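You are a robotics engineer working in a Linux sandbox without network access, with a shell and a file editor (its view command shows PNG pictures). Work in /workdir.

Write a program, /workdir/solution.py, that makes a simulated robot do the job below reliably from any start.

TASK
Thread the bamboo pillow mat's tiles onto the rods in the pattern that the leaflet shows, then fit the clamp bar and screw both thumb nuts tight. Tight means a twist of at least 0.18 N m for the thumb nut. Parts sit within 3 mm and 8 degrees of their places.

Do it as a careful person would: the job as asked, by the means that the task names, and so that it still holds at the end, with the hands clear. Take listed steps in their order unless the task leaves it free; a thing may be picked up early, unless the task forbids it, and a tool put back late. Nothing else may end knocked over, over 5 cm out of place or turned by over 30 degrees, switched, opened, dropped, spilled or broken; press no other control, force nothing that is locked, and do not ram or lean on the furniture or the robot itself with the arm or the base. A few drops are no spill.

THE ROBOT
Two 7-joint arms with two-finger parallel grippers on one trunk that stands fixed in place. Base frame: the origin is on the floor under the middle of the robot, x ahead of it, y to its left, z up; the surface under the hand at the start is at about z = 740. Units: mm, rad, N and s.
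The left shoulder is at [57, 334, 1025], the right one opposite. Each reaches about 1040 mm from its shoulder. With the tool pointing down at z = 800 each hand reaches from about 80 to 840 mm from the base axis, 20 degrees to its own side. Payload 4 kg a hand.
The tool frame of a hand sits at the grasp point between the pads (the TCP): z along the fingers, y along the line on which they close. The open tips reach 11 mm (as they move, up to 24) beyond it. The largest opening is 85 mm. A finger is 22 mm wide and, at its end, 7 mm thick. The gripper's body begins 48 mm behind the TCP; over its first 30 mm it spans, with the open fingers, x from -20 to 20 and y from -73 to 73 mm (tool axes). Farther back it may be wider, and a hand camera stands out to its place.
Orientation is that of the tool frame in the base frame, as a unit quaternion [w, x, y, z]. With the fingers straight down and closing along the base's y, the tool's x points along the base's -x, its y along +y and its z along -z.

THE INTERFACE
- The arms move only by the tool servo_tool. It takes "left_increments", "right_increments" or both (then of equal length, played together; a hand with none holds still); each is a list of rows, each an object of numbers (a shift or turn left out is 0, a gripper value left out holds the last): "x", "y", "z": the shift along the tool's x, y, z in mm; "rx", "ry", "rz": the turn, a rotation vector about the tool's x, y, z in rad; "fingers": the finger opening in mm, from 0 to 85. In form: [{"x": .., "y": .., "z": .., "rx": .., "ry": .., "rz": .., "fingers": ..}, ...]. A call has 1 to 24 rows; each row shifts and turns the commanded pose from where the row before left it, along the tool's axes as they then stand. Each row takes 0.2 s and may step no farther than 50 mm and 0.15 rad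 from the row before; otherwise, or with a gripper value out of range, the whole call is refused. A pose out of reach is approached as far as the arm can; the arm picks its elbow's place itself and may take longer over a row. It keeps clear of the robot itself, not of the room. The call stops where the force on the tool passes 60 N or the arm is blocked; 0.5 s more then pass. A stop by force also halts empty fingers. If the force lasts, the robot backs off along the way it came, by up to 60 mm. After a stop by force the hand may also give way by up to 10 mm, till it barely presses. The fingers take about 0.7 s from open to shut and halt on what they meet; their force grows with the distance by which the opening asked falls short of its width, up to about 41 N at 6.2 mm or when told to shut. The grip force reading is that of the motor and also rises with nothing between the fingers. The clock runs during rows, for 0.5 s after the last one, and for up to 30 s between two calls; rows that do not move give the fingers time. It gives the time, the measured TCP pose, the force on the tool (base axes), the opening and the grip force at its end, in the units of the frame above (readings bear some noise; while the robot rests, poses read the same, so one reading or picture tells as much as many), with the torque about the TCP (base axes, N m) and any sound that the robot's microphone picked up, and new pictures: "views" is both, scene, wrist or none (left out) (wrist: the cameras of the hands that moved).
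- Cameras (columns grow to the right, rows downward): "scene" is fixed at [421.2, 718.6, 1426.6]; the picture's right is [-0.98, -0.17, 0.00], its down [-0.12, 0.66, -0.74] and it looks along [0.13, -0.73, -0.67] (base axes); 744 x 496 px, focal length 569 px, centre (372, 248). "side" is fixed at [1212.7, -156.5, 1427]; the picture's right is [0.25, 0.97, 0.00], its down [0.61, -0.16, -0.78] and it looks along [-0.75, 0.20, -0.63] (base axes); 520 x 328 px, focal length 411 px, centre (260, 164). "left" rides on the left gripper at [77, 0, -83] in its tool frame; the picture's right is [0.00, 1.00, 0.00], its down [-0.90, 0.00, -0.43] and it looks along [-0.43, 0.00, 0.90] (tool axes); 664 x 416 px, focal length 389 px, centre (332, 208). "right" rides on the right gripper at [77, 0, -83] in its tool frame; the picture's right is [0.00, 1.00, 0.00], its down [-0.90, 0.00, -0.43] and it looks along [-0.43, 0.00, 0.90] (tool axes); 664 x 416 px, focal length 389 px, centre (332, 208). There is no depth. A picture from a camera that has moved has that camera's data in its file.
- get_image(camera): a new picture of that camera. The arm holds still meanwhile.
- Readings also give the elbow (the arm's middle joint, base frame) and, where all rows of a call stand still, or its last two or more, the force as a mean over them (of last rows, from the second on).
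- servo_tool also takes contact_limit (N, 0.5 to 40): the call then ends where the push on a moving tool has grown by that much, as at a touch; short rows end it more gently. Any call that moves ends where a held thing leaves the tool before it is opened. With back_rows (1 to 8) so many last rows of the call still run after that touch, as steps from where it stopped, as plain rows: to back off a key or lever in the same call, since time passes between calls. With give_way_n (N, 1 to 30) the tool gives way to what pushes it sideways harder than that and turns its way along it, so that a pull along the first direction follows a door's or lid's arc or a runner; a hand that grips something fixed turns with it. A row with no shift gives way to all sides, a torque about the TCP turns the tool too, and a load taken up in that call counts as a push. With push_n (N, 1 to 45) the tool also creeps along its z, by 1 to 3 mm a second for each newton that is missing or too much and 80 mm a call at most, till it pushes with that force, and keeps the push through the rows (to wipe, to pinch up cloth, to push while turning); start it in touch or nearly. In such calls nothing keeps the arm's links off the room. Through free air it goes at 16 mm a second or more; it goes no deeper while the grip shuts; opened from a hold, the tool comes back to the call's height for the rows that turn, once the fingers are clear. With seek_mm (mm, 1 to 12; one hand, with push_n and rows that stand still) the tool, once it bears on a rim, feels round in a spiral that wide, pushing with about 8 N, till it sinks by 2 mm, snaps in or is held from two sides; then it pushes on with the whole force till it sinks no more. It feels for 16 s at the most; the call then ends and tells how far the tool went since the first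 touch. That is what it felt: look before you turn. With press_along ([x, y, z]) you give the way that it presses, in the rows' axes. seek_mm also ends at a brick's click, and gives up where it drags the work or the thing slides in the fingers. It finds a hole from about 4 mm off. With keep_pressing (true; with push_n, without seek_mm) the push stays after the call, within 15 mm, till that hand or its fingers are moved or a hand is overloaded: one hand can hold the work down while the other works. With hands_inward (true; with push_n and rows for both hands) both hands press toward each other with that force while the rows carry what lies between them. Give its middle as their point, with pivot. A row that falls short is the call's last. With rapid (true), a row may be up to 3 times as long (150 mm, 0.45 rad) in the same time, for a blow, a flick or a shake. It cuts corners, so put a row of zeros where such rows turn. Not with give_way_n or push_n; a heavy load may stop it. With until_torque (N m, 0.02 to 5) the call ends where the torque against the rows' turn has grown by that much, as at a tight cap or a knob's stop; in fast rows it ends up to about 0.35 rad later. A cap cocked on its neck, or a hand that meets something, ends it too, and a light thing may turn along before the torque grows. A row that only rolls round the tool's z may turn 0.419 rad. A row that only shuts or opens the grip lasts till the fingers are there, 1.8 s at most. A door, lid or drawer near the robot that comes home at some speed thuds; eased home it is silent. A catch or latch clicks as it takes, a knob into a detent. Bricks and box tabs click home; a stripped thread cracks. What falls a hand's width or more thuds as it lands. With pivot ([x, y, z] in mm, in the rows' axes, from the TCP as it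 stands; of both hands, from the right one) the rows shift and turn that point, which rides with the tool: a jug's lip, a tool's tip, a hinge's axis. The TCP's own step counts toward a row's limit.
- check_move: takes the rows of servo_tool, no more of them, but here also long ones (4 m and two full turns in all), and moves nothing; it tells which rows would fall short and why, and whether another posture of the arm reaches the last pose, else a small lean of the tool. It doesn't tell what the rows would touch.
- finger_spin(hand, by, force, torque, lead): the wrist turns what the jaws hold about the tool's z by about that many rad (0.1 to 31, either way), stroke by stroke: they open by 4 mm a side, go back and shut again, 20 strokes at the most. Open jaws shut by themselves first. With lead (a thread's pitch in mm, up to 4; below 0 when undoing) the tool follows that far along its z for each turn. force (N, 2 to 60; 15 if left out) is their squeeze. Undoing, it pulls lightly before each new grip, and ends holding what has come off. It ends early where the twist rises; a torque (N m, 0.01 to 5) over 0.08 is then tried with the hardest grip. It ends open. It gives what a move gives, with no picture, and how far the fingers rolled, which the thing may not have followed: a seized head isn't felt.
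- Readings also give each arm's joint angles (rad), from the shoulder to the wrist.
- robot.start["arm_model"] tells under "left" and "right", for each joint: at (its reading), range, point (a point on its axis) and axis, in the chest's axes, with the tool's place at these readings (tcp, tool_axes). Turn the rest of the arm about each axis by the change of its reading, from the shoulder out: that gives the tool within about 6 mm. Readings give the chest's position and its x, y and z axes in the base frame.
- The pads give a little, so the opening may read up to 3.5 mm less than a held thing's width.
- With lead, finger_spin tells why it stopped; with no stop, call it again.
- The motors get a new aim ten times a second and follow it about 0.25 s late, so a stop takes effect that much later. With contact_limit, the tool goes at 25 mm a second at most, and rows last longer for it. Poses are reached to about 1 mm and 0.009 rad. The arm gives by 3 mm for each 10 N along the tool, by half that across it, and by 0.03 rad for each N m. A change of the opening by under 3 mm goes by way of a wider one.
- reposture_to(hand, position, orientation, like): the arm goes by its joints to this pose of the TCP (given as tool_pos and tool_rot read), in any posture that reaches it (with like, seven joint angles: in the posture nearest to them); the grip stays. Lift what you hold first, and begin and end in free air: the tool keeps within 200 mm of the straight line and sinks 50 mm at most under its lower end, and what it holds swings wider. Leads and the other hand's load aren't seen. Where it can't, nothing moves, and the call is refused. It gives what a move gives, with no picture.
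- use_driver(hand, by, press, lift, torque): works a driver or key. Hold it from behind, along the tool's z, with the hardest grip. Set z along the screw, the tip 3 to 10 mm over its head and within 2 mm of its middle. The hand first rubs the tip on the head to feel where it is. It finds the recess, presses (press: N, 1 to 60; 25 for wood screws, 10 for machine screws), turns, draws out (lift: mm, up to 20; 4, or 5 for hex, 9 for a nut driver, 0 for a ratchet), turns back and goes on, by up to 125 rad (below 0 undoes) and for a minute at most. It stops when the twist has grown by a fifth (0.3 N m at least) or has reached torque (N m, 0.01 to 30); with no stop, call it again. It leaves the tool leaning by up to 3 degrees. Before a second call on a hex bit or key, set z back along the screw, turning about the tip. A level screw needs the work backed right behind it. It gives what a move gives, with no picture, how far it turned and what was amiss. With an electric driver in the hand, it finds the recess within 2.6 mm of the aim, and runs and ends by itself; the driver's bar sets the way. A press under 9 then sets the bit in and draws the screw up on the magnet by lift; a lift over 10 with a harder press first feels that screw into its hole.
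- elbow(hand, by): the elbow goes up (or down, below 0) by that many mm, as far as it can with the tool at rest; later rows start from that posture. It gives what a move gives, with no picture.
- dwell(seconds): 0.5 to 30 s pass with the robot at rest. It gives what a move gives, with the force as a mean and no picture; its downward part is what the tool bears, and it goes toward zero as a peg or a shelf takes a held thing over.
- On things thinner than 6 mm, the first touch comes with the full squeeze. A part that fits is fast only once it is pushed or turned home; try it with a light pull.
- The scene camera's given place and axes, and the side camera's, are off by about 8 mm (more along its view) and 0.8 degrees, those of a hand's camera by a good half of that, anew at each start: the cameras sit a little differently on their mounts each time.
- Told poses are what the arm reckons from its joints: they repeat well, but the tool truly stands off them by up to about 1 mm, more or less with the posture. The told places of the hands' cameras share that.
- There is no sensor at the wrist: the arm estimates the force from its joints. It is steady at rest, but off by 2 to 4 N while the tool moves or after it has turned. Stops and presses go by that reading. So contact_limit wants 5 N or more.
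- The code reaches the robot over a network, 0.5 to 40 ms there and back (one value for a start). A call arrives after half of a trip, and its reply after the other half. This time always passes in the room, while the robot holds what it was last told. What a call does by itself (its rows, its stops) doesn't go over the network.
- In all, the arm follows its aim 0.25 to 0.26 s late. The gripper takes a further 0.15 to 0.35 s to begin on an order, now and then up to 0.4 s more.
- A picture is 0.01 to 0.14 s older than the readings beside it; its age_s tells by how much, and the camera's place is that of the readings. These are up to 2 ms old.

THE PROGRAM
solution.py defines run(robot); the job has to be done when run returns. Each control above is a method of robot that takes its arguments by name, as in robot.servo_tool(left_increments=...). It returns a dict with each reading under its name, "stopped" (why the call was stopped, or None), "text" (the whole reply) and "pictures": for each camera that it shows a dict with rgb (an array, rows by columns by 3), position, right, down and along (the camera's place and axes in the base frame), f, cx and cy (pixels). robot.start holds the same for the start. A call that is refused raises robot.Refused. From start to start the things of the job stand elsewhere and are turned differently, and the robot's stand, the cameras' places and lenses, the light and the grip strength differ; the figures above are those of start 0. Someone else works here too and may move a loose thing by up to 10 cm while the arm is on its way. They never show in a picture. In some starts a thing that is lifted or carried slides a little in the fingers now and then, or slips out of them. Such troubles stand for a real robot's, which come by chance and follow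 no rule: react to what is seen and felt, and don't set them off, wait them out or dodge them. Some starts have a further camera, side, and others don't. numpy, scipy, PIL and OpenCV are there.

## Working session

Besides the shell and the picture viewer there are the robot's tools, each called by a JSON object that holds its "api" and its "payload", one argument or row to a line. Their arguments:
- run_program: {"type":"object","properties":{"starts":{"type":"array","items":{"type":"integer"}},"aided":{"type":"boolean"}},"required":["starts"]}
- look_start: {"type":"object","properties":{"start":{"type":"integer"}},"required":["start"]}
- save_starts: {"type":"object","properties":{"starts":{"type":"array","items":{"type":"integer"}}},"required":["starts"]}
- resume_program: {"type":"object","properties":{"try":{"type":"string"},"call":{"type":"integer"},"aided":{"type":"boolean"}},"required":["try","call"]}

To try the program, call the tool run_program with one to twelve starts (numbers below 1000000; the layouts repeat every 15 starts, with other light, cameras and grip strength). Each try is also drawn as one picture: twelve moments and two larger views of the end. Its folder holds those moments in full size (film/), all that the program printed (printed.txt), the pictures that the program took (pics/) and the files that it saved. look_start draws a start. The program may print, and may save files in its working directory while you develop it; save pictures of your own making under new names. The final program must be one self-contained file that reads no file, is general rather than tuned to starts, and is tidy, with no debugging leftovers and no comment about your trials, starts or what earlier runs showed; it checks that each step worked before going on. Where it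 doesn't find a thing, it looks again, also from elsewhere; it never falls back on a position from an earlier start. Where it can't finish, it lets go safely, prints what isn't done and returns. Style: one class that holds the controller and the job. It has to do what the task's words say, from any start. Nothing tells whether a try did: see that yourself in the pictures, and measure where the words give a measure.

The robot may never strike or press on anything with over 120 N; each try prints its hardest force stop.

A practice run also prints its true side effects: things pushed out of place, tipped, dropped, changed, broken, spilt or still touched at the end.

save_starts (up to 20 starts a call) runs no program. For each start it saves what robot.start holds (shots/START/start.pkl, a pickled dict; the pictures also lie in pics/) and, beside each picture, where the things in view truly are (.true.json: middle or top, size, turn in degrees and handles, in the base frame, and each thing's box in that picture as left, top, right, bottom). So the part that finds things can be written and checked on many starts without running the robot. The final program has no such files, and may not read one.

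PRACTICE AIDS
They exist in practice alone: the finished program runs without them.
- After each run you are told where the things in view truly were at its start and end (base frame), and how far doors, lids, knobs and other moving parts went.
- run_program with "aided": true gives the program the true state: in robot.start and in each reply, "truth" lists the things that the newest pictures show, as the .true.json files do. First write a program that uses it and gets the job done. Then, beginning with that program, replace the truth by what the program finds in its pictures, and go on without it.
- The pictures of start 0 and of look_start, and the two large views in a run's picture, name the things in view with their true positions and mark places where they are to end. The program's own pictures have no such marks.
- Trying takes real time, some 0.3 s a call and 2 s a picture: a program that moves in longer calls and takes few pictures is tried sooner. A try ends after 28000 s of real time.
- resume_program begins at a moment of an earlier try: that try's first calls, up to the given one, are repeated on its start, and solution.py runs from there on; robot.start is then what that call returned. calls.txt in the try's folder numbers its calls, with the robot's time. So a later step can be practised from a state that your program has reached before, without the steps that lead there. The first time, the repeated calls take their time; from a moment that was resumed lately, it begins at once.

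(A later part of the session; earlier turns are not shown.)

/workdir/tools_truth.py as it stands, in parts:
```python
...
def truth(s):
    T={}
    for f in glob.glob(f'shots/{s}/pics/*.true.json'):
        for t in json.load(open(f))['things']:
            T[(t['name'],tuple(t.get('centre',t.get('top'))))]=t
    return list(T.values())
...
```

View /workdir/v/a.png

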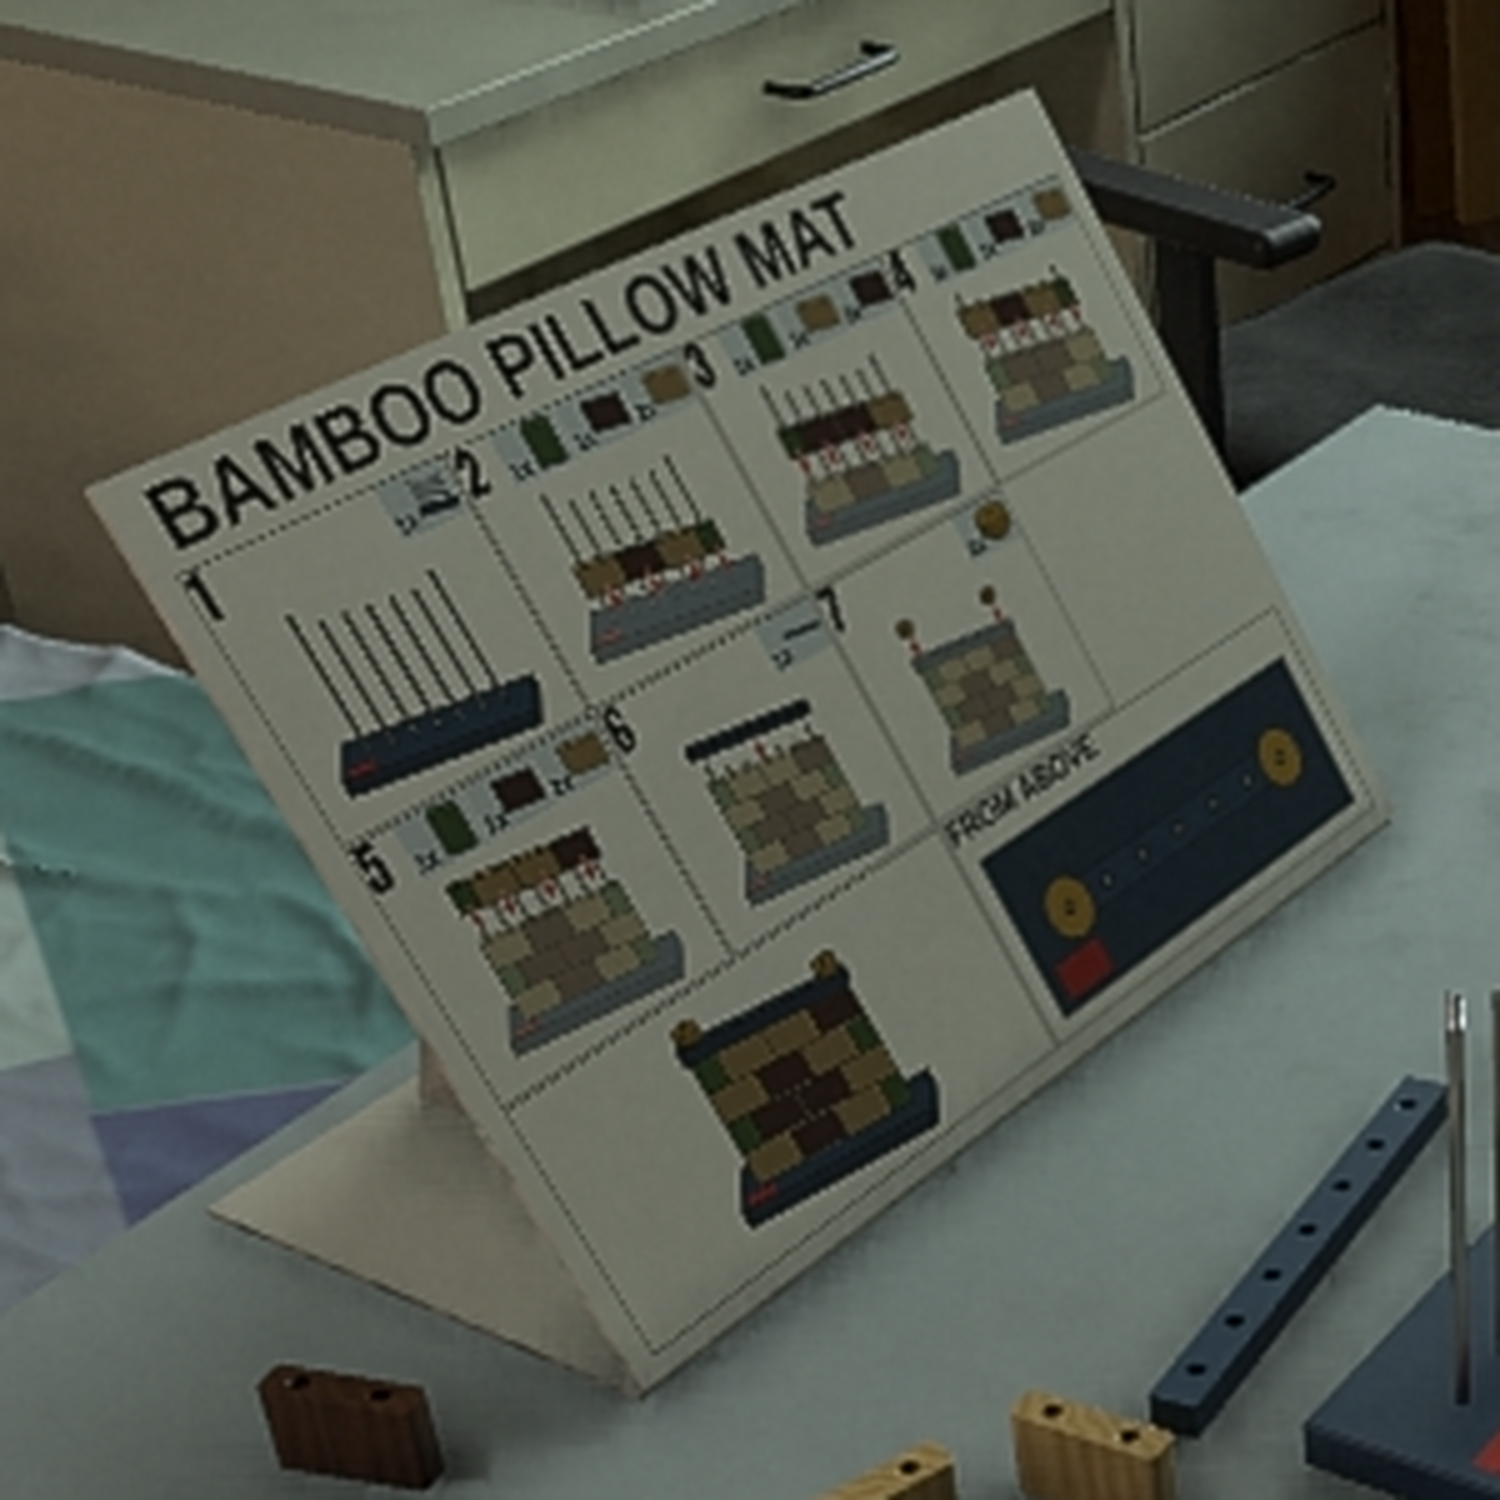

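```bash
cd /workdir; python3 -c "
from PIL import Image
import numpy as np
boxes={0:(20,60,290,370),3:(445,15,690,300),4:(60,20,330,300),5:(0,50,270,345),8:(370,20,620,280),9:(495,15,744,310),11:(400,30,620,240),12:(0,35,255,355),14:(25,70,295,365)}
W=Image.new('RGB',(1800,1800))
for i,(s,b) in enumerate(boxes.items()):
    im=Image.open(f'shots/{s}/pics/000_scene.png').crop(b).resize((600,600),Image.LANCZOS)
    a=np.asarray(im).astype(float); a=(a/255)**0.7*255
    W.paste(Image.fromarray(a.astype('uint8')),(i%3*600,i//3*600))
W.save('v/a.png')
W=Image.new('RGB',(664*3,416*5))
for s in range(15): W.paste(Image.open(f'shots/{s}/pics/000_left.png'),(s%3*664,s//3*416))
W.save('v/b.png')
W=Image.new('RGB',(664*3,416*5))
for s in range(15): W.paste(Image.open(f'shots/{s}/pics/000_right.png'),(s%3*664,s//3*416))
W.save('v/c.png')
"
```

```text
(no output)
```

View /workdir/v/a.png

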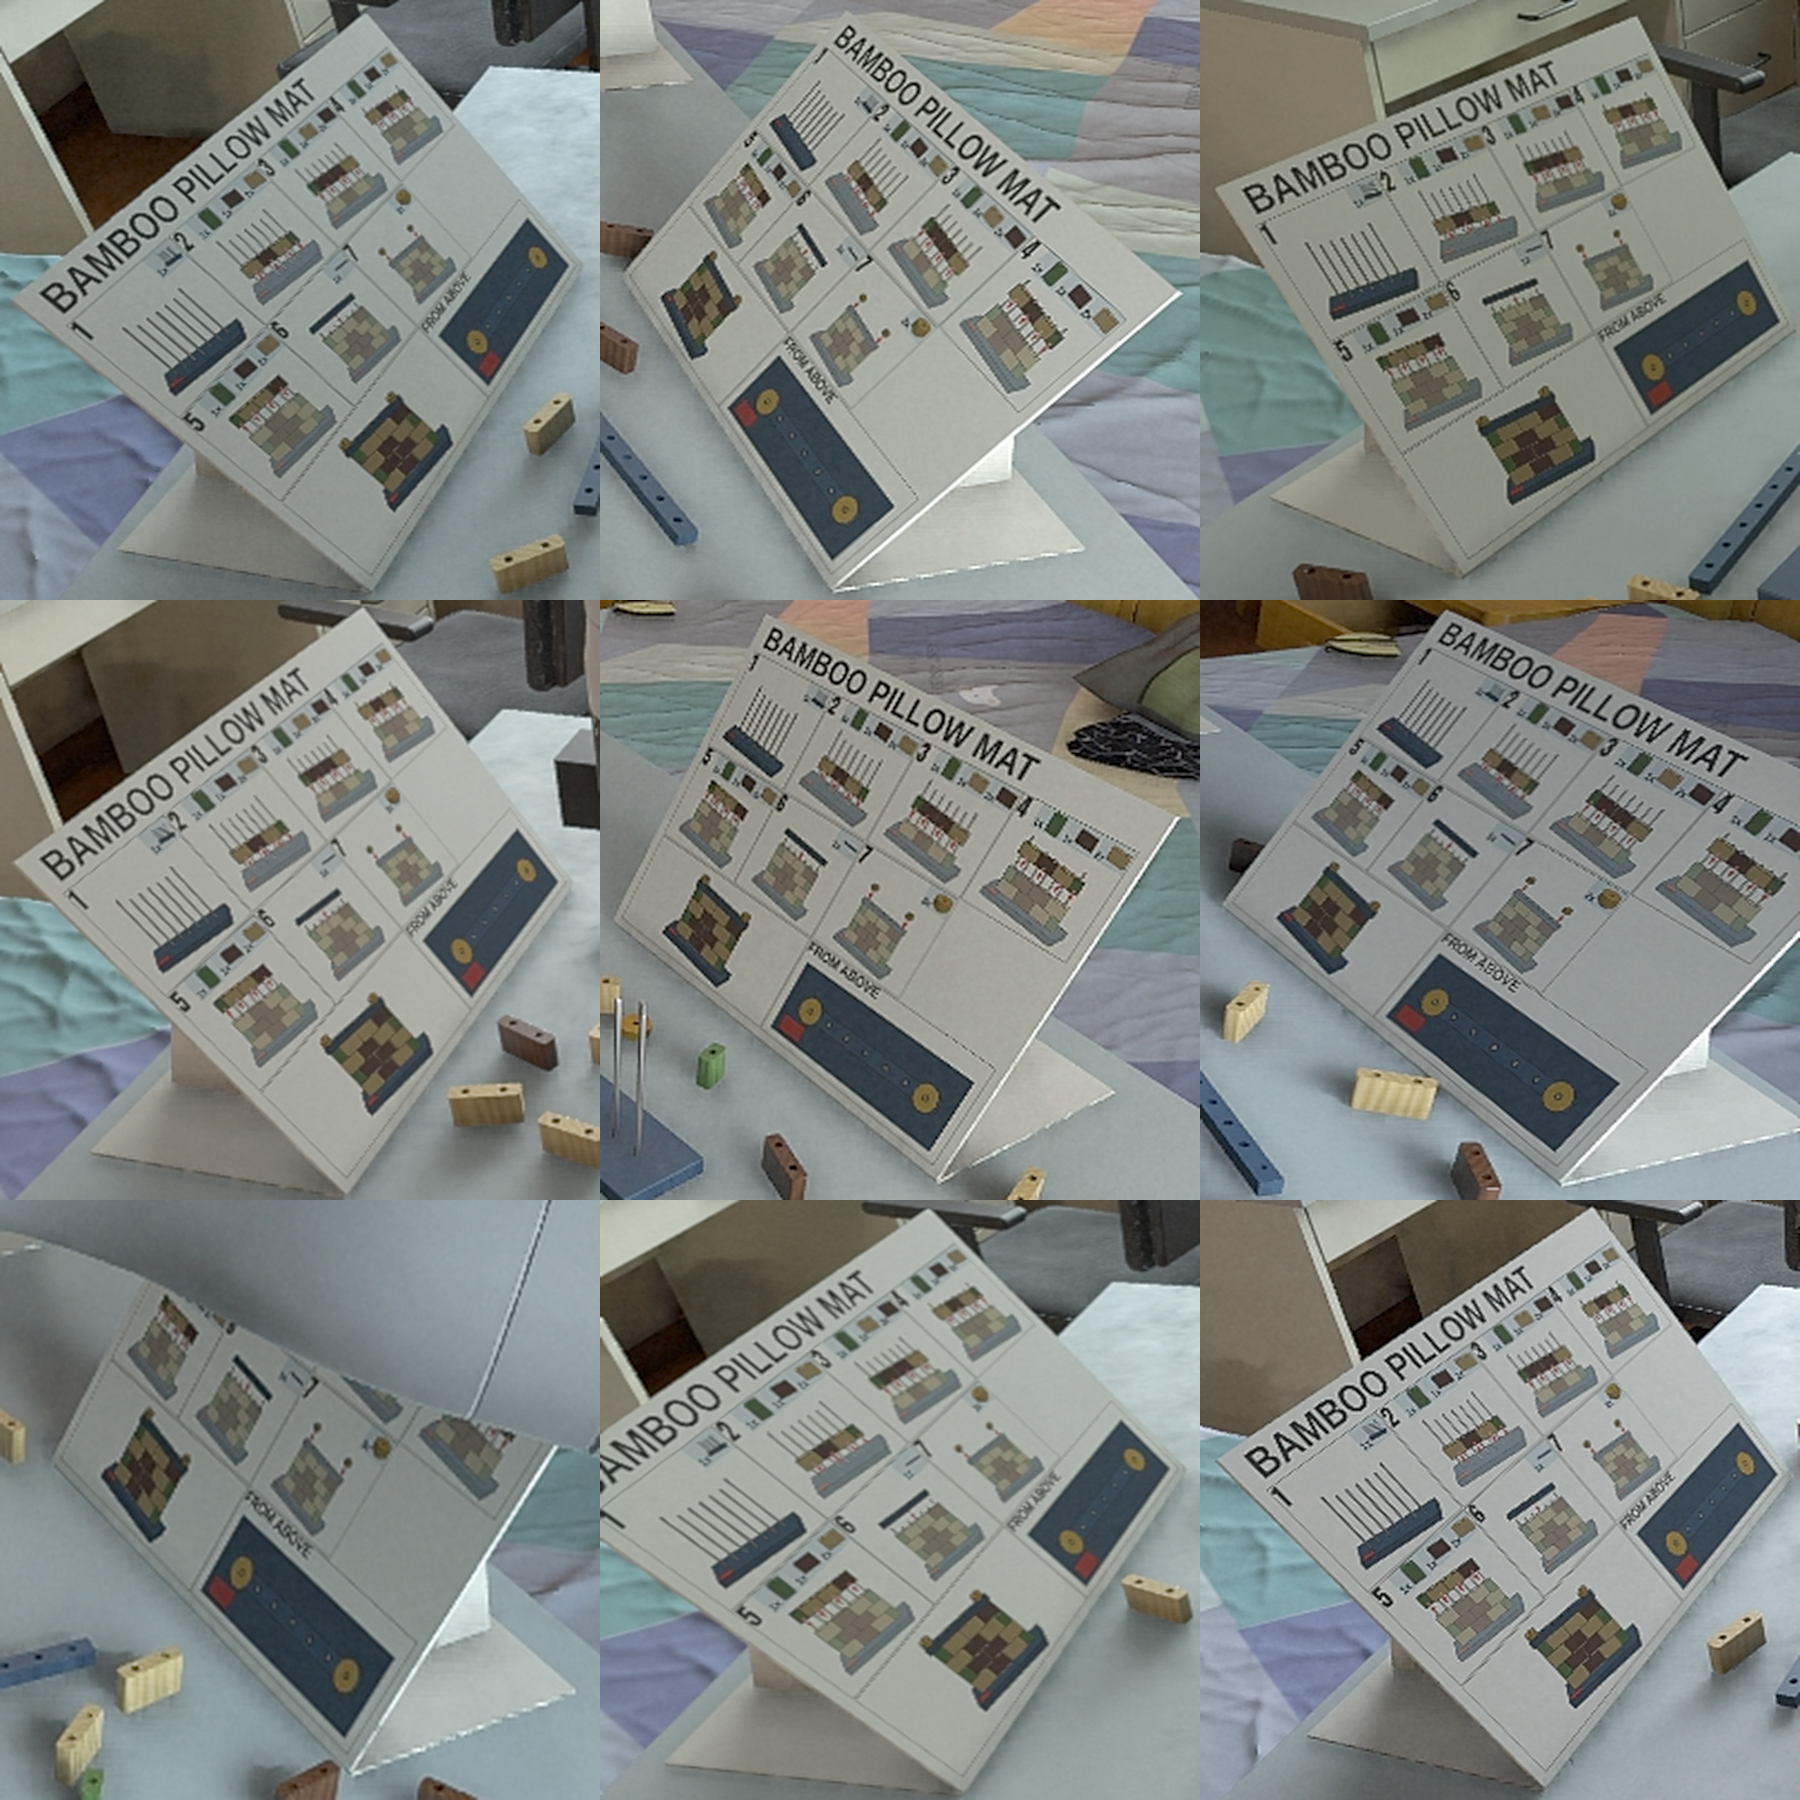

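View /workdir/v/b.png

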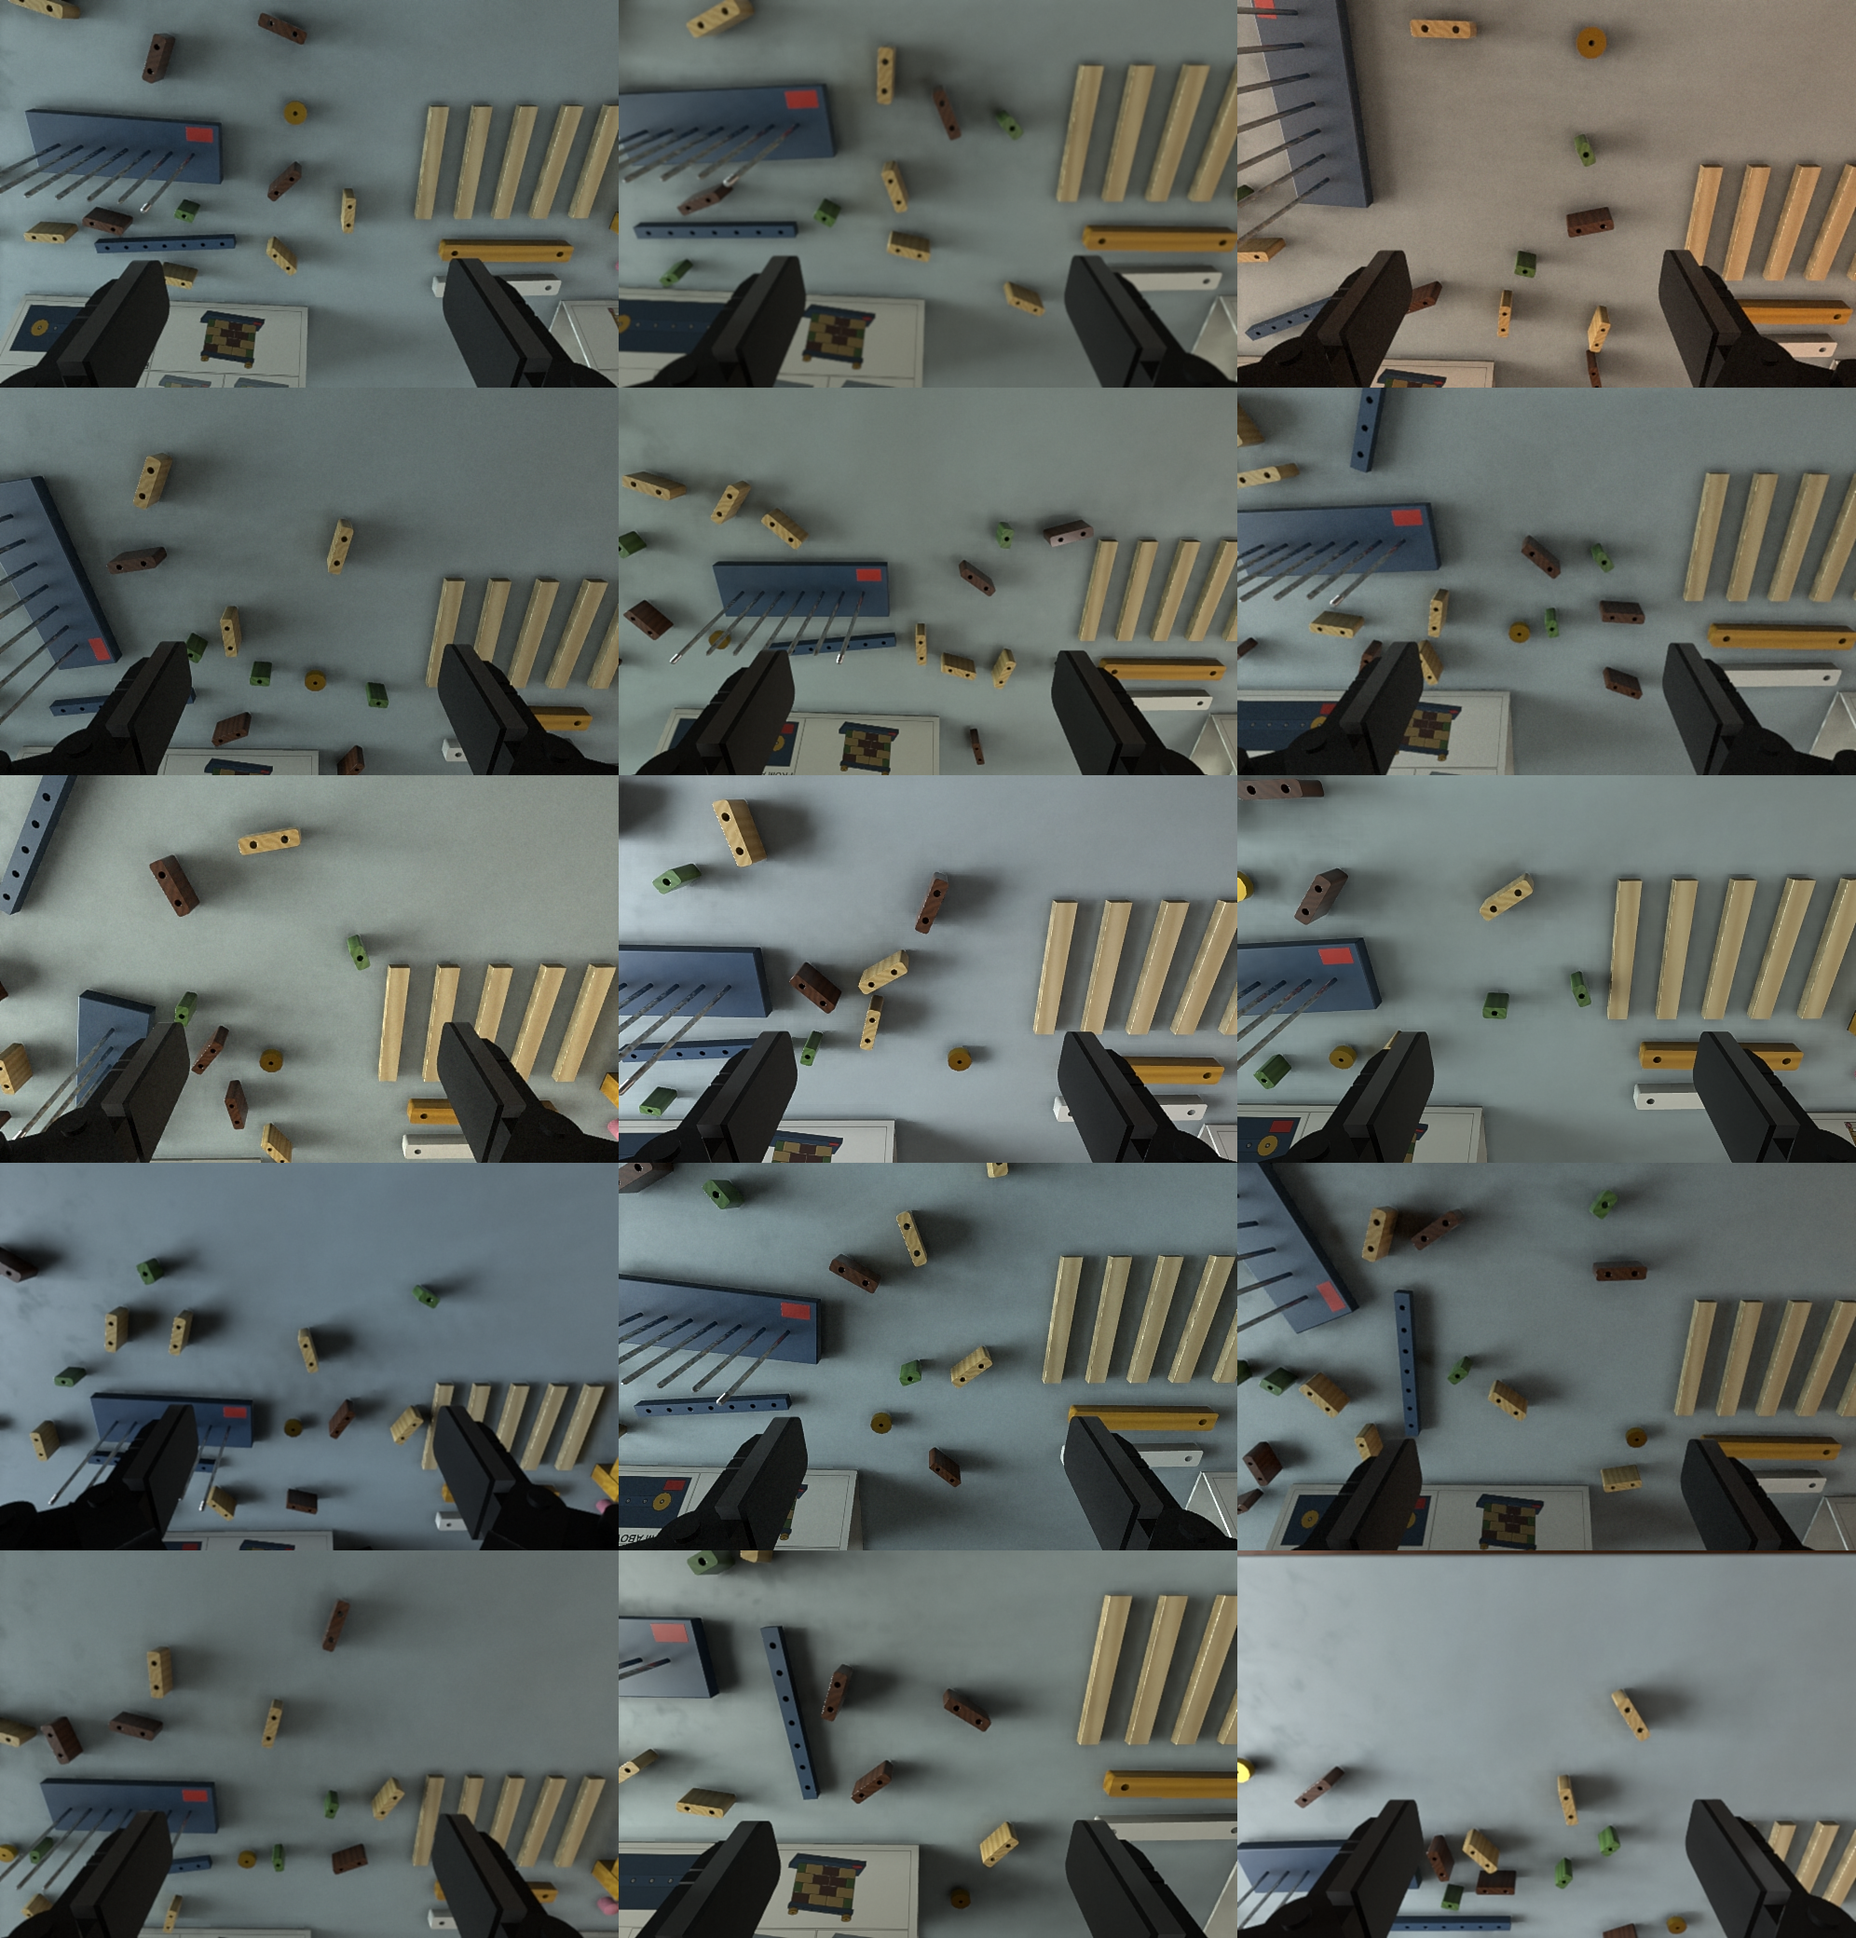

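View /workdir/v/c.png

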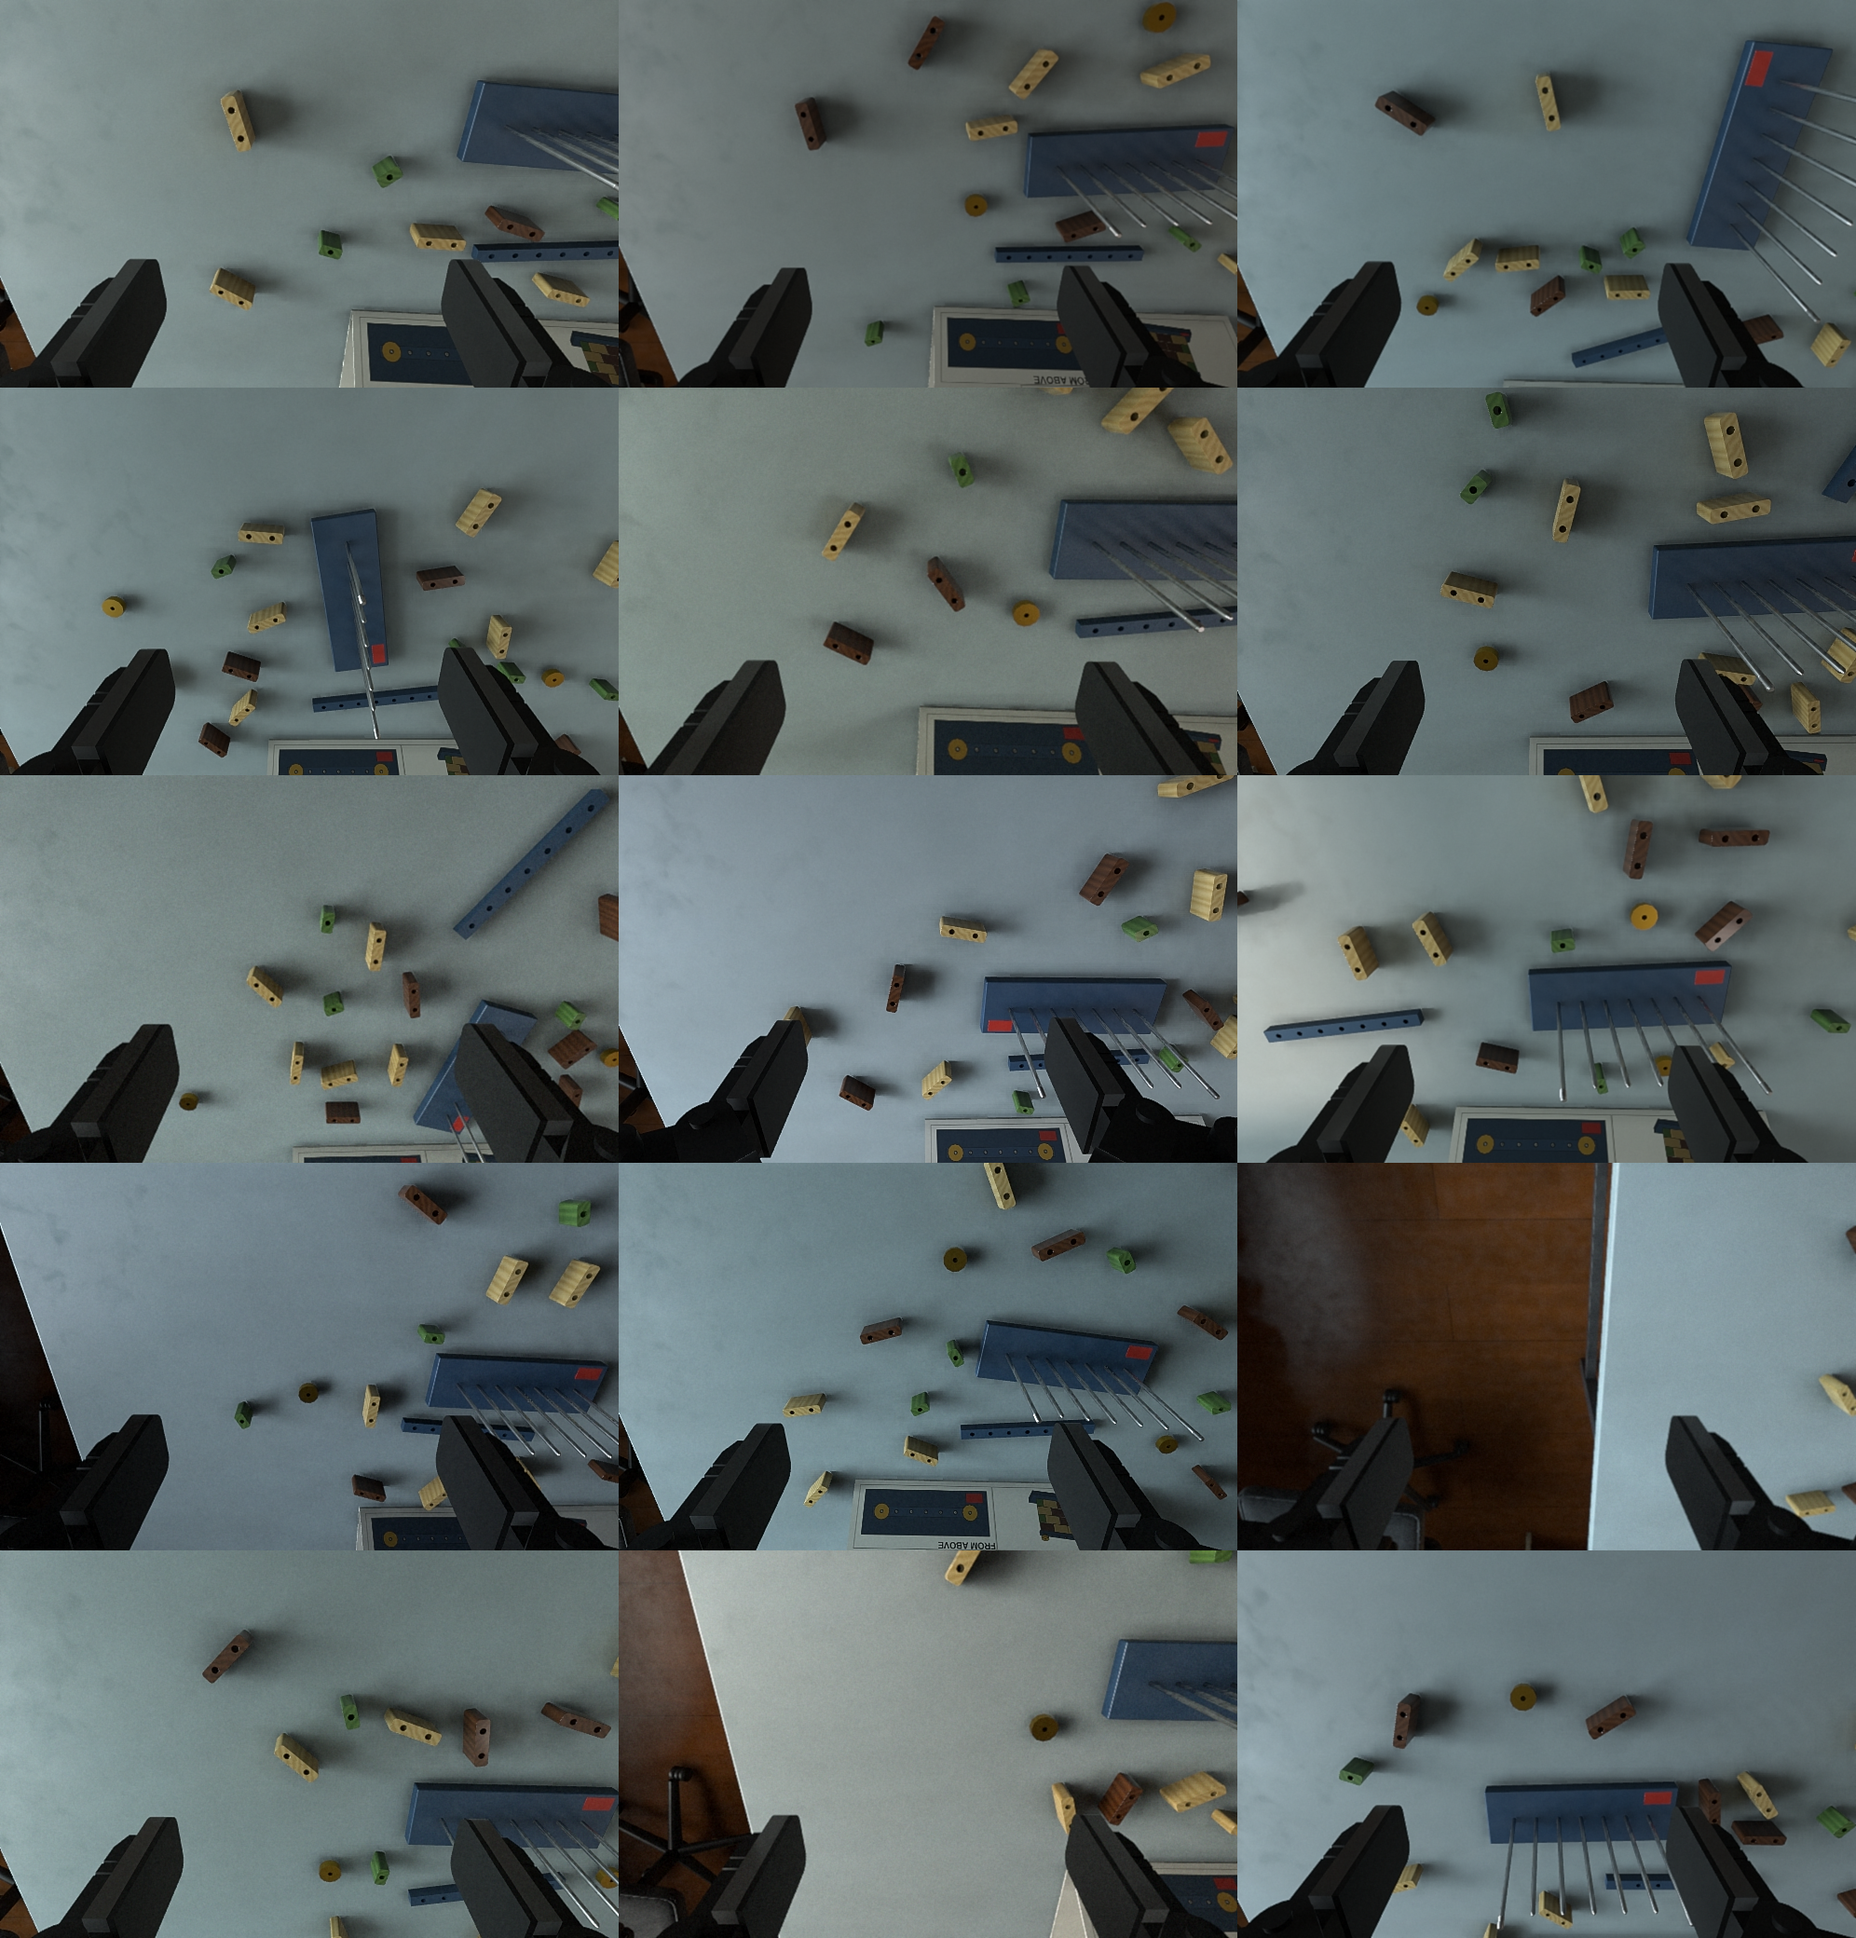

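```bash
cd /workdir
mkdir -p dev; cat > dev/base.py <<'E'
import pickle
import numpy as np
from scipy.spatial.transform import Rotation as Rot

def quat(q):
    return Rot.from_quat([q[1], q[2], q[3], q[0]]).as_matrix()

def down(yaw, tilt=0.0):
    """tool x horizontal heading yaw, z down; tilt about tool y"""
    c, s = np.cos(yaw), np.sin(yaw)
    R = np.array([[c, s, 0], [s, -c, 0], [0, 0, -1.0]])
    return R @ Rot.from_rotvec([0, tilt, 0]).as_matrix()

class Base:
    def __init__(self, robot):
        self.r = robot
        self.s = robot.start
        self.log = []
    def pose(self, h):
        return np.array(self.s[h + '_tool_pos'], float), quat(self.s[h + '_tool_rot'])
    def rows(self, p0, R0, p1, R1, step=45, turn=0.14):
        rv = Rot.from_matrix(R0.T @ R1).as_rotvec()
        n = int(max(1, np.ceil(np.linalg.norm(p1 - p0) / step), np.ceil(np.linalg.norm(rv) / turn)))
        out = []
        for i in range(n):
            Ri = R0 @ Rot.from_rotvec(rv * i / n).as_matrix()
            d = Ri.T @ (p1 - p0) / n
            out.append(dict(x=d[0], y=d[1], z=d[2], rx=rv[0] / n, ry=rv[1] / n, rz=rv[2] / n))
        return [{k: float(v) for k, v in r.items()} for r in out]
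    def servo(self, h, rows, **kw):
        for i in range(0, len(rows), 24):
            self.s = self.r.servo_tool(**{h + '_increments': rows[i:i + 24]}, **kw)
            if self.s['stopped']:
                print('stopped', self.s['stopped'])
                break
        return self.s
    def move(self, h, p, R, fingers=None, step=45, **kw):
        p = np.array(p, float)
        rows = self.rows(*self.pose(h), p, R, step)
        if fingers is not None:
            rows[0]['fingers'] = fingers
        self.servo(h, rows, **kw)
        q, Q = self.pose(h)
        print(h, 't', self.s['t'], 'to', p.round(1), 'err', (q - p).round(2), Rot.from_matrix(Q @ R.T).as_rotvec().round(4), 'w', self.s[h + '_width'], 'F', self.s[h + '_contact_force'], 'q', self.s[h + '_joint angles'])
    def snap(self, h, tag=''):
        s = self.r.get_image(camera=h)
        pic = s['pictures'][h]
        self.log.append(dict(tag=tag, hand=h, pic=pic, read={k: v for k, v in self.s.items() if k != 'pictures'}))
        return s
    def save(self, name='log.pkl'):
        pickle.dump(self.log, open(name, 'wb'))
E
cat dev/base.py > solution.py; cat >> solution.py <<'E'

def run(robot):
    b = Base(robot)
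    pi = np.pi
    b.move('right', [400, -400, 1050], down(pi))
    h = 'left'
    b.move(h, [550, 45, 1050], down(pi))
    s = b.snap(h)
    print({k: v for k, v in s.items() if k != 'pictures'})
    b.move(h, [550, 45, 1050], down(pi)); b.move(h, [550, 45, 1050], down(pi))
    b.move(h, [550, 45, 940], down(pi)); b.snap(h)
    b.move(h, [550, 110, 940], down(pi)); b.snap(h)
    b.move(h, [500, 110, 940], down(pi)); b.snap(h)
    b.move(h, [520, 110, 930], down(pi, -0.5)); b.snap(h)
    b.move(h, [480, 80, 850], down(pi, -0.9)); b.snap(h)
    b.move(h, [480, 80, 950], down(pi, -0.9));
    b.move(h, [550, 45, 950], down(pi / 2)); b.snap(h)
    b.move(h, [550, 0, 930], down(pi / 2), fingers=13); b.snap(h)
    b.move(h, [550, 0, 930], down(pi / 2), fingers=0); b.snap(h)
    b.move(h, [550, 0, 930], down(pi / 2), fingers=40); b.snap(h)
    b.move(h, [550, 0, 950], down(pi), fingers=85)
    print(robot.check_move(left_increments=[dict(x=-400)]))
    print(robot.check_move(left_increments=[dict(rz=1), dict(rz=1), dict(rz=-2), dict(rz=-2), dict(rz=-2)]))
    b.move(h, [560, 269, 950], down(pi))
    b.move(h, [560, 269, 820], down(pi)); b.snap(h)
    b.move(h, [660, 200, 820], down(pi)); b.snap(h)
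    b.move(h, [660, 200, 1000], down(pi))
    b.move(h, [400, 400, 1000], down(pi))
    h = 'right'
    b.move(h, [600, -110, 1000], down(pi)); b.snap(h)
    b.move(h, [600, -120, 820], down(pi)); b.snap(h)
    b.move(h, [600, -120, 1000], down(pi))
    b.move(h, [700, -50, 1000], down(pi, -0.9)); b.snap(h)
    b.save()
E
```

```text
(no output)
```

{"api": "run_program", "payload": {
  "starts": [4]
}}

```text
start 4: the program ran to its end; ended at 44 s after 41 calls; force stops 0; side effects: none; picture: runs/003_start4/film.png
truly, at the start (base frame, mm): threading block middle [550.0, 45.0, 820.0], turned -90.0 degrees; bamboo tile middle [464.0, 37.0, 755.0], turned 45.0 degrees; bamboo tile middle [662.0, -268.0, 755.0], turned -121.0 degrees; bamboo tile middle [674.0, 316.0, 755.0], turned -19.0 degrees; half tile middle [343.0, -183.0, 755.0], turned -105.0 degrees; bamboo tile middle [529.0, 269.0, 755.0], turned 53.0 degrees; bamboo tile middle [469.0, 375.0, 755.0], turned -74.0 degrees; bamboo tile middle [540.0, -262.0, 755.0], turned 146.0 degrees; half tile middle [472.0, 299.0, 755.0], turned -8.0 degrees; bamboo tile middle [669.0, 251.0, 755.0], turned 72.0 degrees; bamboo tile middle [593.0, -168.0, 755.0], turned -145.0 degrees; bamboo tile middle [415.0, -103.0, 755.0], turned 70.0 degrees; half tile middle [485.0, -159.0, 755.0], turned -155.0 degrees; bamboo tile middle [631.0, 198.0, 755.0], turned -178.0 degrees; bamboo tile middle [433.0, -22.0, 755.0], turned 141.0 degrees; bamboo tile middle [833.0, 288.0, 755.0], turned 15.0 degrees
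truly, at the end (base frame, mm): threading block middle [550.0, 45.0, 820.0], turned -90.0 degrees; bamboo tile middle [464.0, 37.0, 755.0], turned 45.0 degrees; bamboo tile middle [662.0, -268.0, 755.0], turned -121.0 degrees; bamboo tile middle [674.0, 316.0, 755.0], turned -19.0 degrees; half tile middle [343.0, -183.0, 755.0], turned -105.0 degrees; bamboo tile middle [529.0, 269.0, 755.0], turned 53.0 degrees; bamboo tile middle [469.0, 375.0, 755.0], turned -74.0 degrees; bamboo tile middle [540.0, -262.0, 755.0], turned 146.0 degrees; half tile middle [472.0, 299.0, 755.0], turned -8.0 degrees; bamboo tile middle [669.0, 251.0, 755.0], turned 72.0 degrees; bamboo tile middle [593.0, -168.0, 755.0], turned -145.0 degrees; bamboo tile middle [415.0, -103.0, 755.0], turned 70.0 degrees; half tile middle [485.0, -159.0, 755.0], turned -155.0 degrees; bamboo tile middle [631.0, 198.0, 755.0], turned -178.0 degrees; bamboo tile middle [433.0, -22.0, 755.0], turned 141.0 degrees; bamboo tile middle [833.0, 288.0, 755.0], turned 15.0 degrees
67]
left t 24.2 to [550.   0. 930.] err [ 1.2 -0.2 -0.7] [ 0.0057  0.0028 -0.0028] w 39.9 F [-4.8, -0.6, 1.5] q [0.965, 0.867, 0.855, 1.11, 2.524, -1.414, 1.36]
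left t 27.2 to [550.   0. 950.] err [-0.2  0.1  0.6] [0.002 0.002 0.006] w 85.1 F [-0.1, -0.2, -0.7] q [1.058, 0.948, 1.183, 1.089, 2.29, -1.571, -0.103]
{'stopped': None, 'text': 'left hand would fall short: row 1 (row 1: joint 4 at its end (1 is at the shoulder); short by 272.0 mm and 0.0 rad; no clear posture reaches the last pose from here)', 'left hand would fall short': 'row 1 (row 1: joint 4 at its end (1 is at the shoulder); short by 272.0 mm and 0.0 rad; no clear posture reaches the last pose from here)', 'pictures': {}}
{'stopped': None, 'text': 'left hand would fall short: row 5 (row 5: joint 6, 7 at its end (1 is at the shoulder); short by 0.0 mm and 0.855 rad; another posture of the arm reaches the last pose)', 'left hand would fall short': 'row 5 (row 5: joint 6, 7 at its end (1 is at the shoulder); short by 0.0 mm and 0.855 rad; another posture of the arm reaches the last pose)', 'pictures': {}}
left t 29.7 to [560. 269. 950.] err [ 0.3 -0.5 -1.9] [-0.002 -0.004  0.   ] w 85.1 F [-0.7, -0.3, -0.1] q [0.766, 0.789, 1.223, 1.478, 2.395, -1.391, 0.492]
left t 30.8 to [560. 269. 820.] err [-0.1  0.1  0.3] [-0.002 -0.002  0.   ] w 85.1 F [-1.2, -0.8, 0.5] q [0.721, 0.949, 1.091, 1.641, 2.222, -1.141, 0.616]
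left t 32.7 to [660. 200. 820.] err [0.  0.9 0.5] [ 0.002 -0.002  0.004] w 85.1 F [-1.1, -1.1, 0.3] q [0.642, 1.107, 1.044, 1.161, 2.224, -1.332, 0.309]
left t 34.8 to [ 660.  200. 1000.] err [ 0.4 -0.7 -0.4] [ 0.002 -0.    -0.006] w 85.1 F [-0.3, 0.6, 0.9] q [0.572, 0.934, 1.114, 0.833, 2.327, -1.709, 0.169]
left t 36.9 to [ 400.  400. 1000.] err [-0.7 -0.6  0. ] [-0.006  0.004  0.   ] w 85.1 F [0.1, -0.5, 0.7] q [0.885, 0.391, 1.477, 1.881, 2.73, -1.255, 0.723]
right t 39.1 to [ 600. -110. 1000.] err [-0.3  0.  -1.7] [-0.006  0.002 -0.002] w 85.1 F [-1.2, -0.1, -0.7] q [0.056, 0.834, -0.852, 0.969, 0.595, 1.555, 2.416]
right t 40.4 to [ 600. -120.  820.] err [-0.2  0.5  0.2] [ 0.006 -0.002 -0.002] w 85.1 F [-0.6, -1.6, 0.7] q [-0.005, 1.0, -0.789, 1.283, 0.714, 1.138, 2.3]
right t 41.8 to [ 600. -120. 1000.] err [0.4 0.4 0.3] [0.    0.    0.004] w 85.1 F [-0.7, -2.5, -2.6] q [0.028, 0.824, -0.857, 0.986, 0.588, 1.545, 2.435]
right t 44.0 to [ 700.  -50. 1000.] err [ 0.3 -0.3  0.9] [-0.0027  0.0022  0.0009] w 85.1 F [1.2, -2.9, -0.9] q [0.426, 0.606, -0.293, 1.6, 1.429, 0.627, 1.433]
```

```bash
cd /workdir; ls runs/003_start4 runs/003_start4/pics | head -40; head -16 runs/003_start4/printed.txt | cut -c1-900; head -8 runs/003_start4/calls.txt | cut -c1-300; python3 -c "
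import pickle
from PIL import Image
L=pickle.load(open('runs/003_start4/log.pkl','rb'))
W=Image.new('RGB',(664*2,416*3))
for i,k in enumerate([1,2,4,5,7,8]): W.paste(Image.fromarray(L[k]['pic']['rgb']),(i%2*664,i//2*416))
W.save('v/a.png')
"
```

```text
runs/003_start4:
calls.txt
film
film.png
log.pkl
pics
printed.txt
solution.py

runs/003_start4/pics:
000_left.json
000_left.png
000_right.json
000_right.png
000_scene.json
000_scene.png
000_side.json
000_side.png
003_left.json
003_left.png
008_left.json
008_left.png
010_left.json
010_left.png
012_left.json
012_left.png
015_left.json
015_left.png
017_left.json
017_left.png
021_left.json
021_left.png
023_left.json
023_left.png
025_left.json
025_left.png
027_left.json
027_left.png
034_left.json
034_left.png
right t 1.9 to [ 400. -400. 1050.] err [-0.7  0.3  0.4] [ 0.004 -0.004  0.   ] w 85.1 F [-1.1, 0.0, -0.8] q [-1.157, 0.267, -1.183, 1.712, 0.251, 1.332, 3.068]
left t 4.2 to [ 550.   45. 1050.] err [-0.2  1.   1.5] [ 0.004 -0.     0.   ] w 85.1 F [-2.2, -0.8, 0.5] q [0.178, 0.784, -0.918, 0.908, 0.6, 1.67, 2.283]
{'stopped': None, 'text': 'taken', 'taken': ''}
left t 5.0 to [ 550.   45. 1050.] err [ 0.3 -0.5 -0.5] [-0.004 -0.002 -0.002] w 85.1 F [-0.9, 0.4, -0.4] q [0.176, 0.784, -0.92, 0.916, 0.599, 1.66, 2.281]
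left t 6.5 to [ 550.   45. 1050.] err [ 0.2  0.1 -1.1] [ 0.004 -0.    -0.002] w 85.1 F [-1.1, -0.8, 0.1] q [0.18, 0.785, -0.916, 0.911, 0.6, 1.667, 2.281]
left t 7.6 to [550.  45. 940.] err [-0.6 -0.9 -0.4] [0.    0.    0.006] w 85.1 F [-1.3, -0.4, 0.2] q [0.127, 0.852, -0.881, 1.18, 0.634, 1.377, 2.192]
left t 8.7 to [550. 110. 940.] err [0.  0.4 0.4] [-0.004  0.004 -0.002] w 85.1 F [0.2, -0.7, 0.8] q [-0.045, 0.808, -0.937, 1.306, 0.637, 1.337, 2.264]
left t 9.7 to [500. 110. 940.] err [-0.2 -0.3  0.3] [ 0.002 -0.006  0.   ] w 85.1 F [0.8, -0.8, 0.5] q [-0.073, 0.719, -0.962, 1.489, 0.611, 1.251, 2.178]
left t 11.1 to [520. 110. 930.] err [ 0.1  0.3 -1.3] [-0.0029  0.0047  0.0034] w 85.1 F [-1.1, 0.0, -1.9] q [0.089, 0.476, -0.716, 1.934, 1.068, 0.712, 1.649]
left t 13.1 to [480.  80. 850.] err [ 0.4 -0.6  0.7] [-0.0019  0.0022 -0.0053] w 85.1 F [-2.3, 0.0, -1.1] q [0.553, 0.757, -0.538, 2.314, 2.021, 1.136, 0.356]
left t 14.2 to [480.  80. 950.] err [-0.5  0.2  0.3] [ 0.0009 -0.0023  0.0027] w 85.1 F [-2.5, 0.9, -3.0] q [0.494, 0.449, -0.597, 2.243, 1.723, 0.96, 0.714]
left t 20.2 to [550.  45. 950.] err [-0.7  0.4 -0.4] [ 0.0042 -0.0014  0.0014] w 85.1 F [-4.2, 0.3, 1.2] q [0.949, 0.792, 0.883, 1.208, 2.552, -1.396, 1.443]
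left t 21.7 to [550.   0. 930.] err [ 0.1 -0.7 -0.7] [-0.0028  0.     -0.0028] w 13.3 F [-4.1, 0.4, 1.7] q [0.97, 0.86, 0.855, 1.126, 2.52, -1.401, 1.365]
left t 23.0 to [550.   0. 930.] err [-0.6  0.3  0.5] [-0.0028  0.     -0.0028] w 0.0 F [-2.5, -0.4, 1.1] q [0.97, 0.857, 0.855, 1.127, 2.522, -1.401, 1.367]
left t 24.2 to [550.   0. 930.] err [ 1.2 -0.2 -0.7] [ 0.0057  0.0028 -0.0028] w 39.9 F [-4.8, -0.6, 1.5] q [0.965, 0.867, 0.855, 1.11, 2.524, -1.414, 1.36]
left t 27.2 to [550.   0. 950.] err [-0.2  0.1  0.6] [0.002 0.002 0.006] w 85.1 F [-0.1, -0.2, -0.7] q [1.058, 0.948, 1.183, 1.089, 2.29, -1.571, -0.103]
1 1.9 s servo_tool
2 4.2 s servo_tool
3 4.2 s get_image
4 5.0 s servo_tool
5 6.5 s servo_tool
6 7.6 s servo_tool
7 7.6 s get_image
8 8.7 s servo_tool
```

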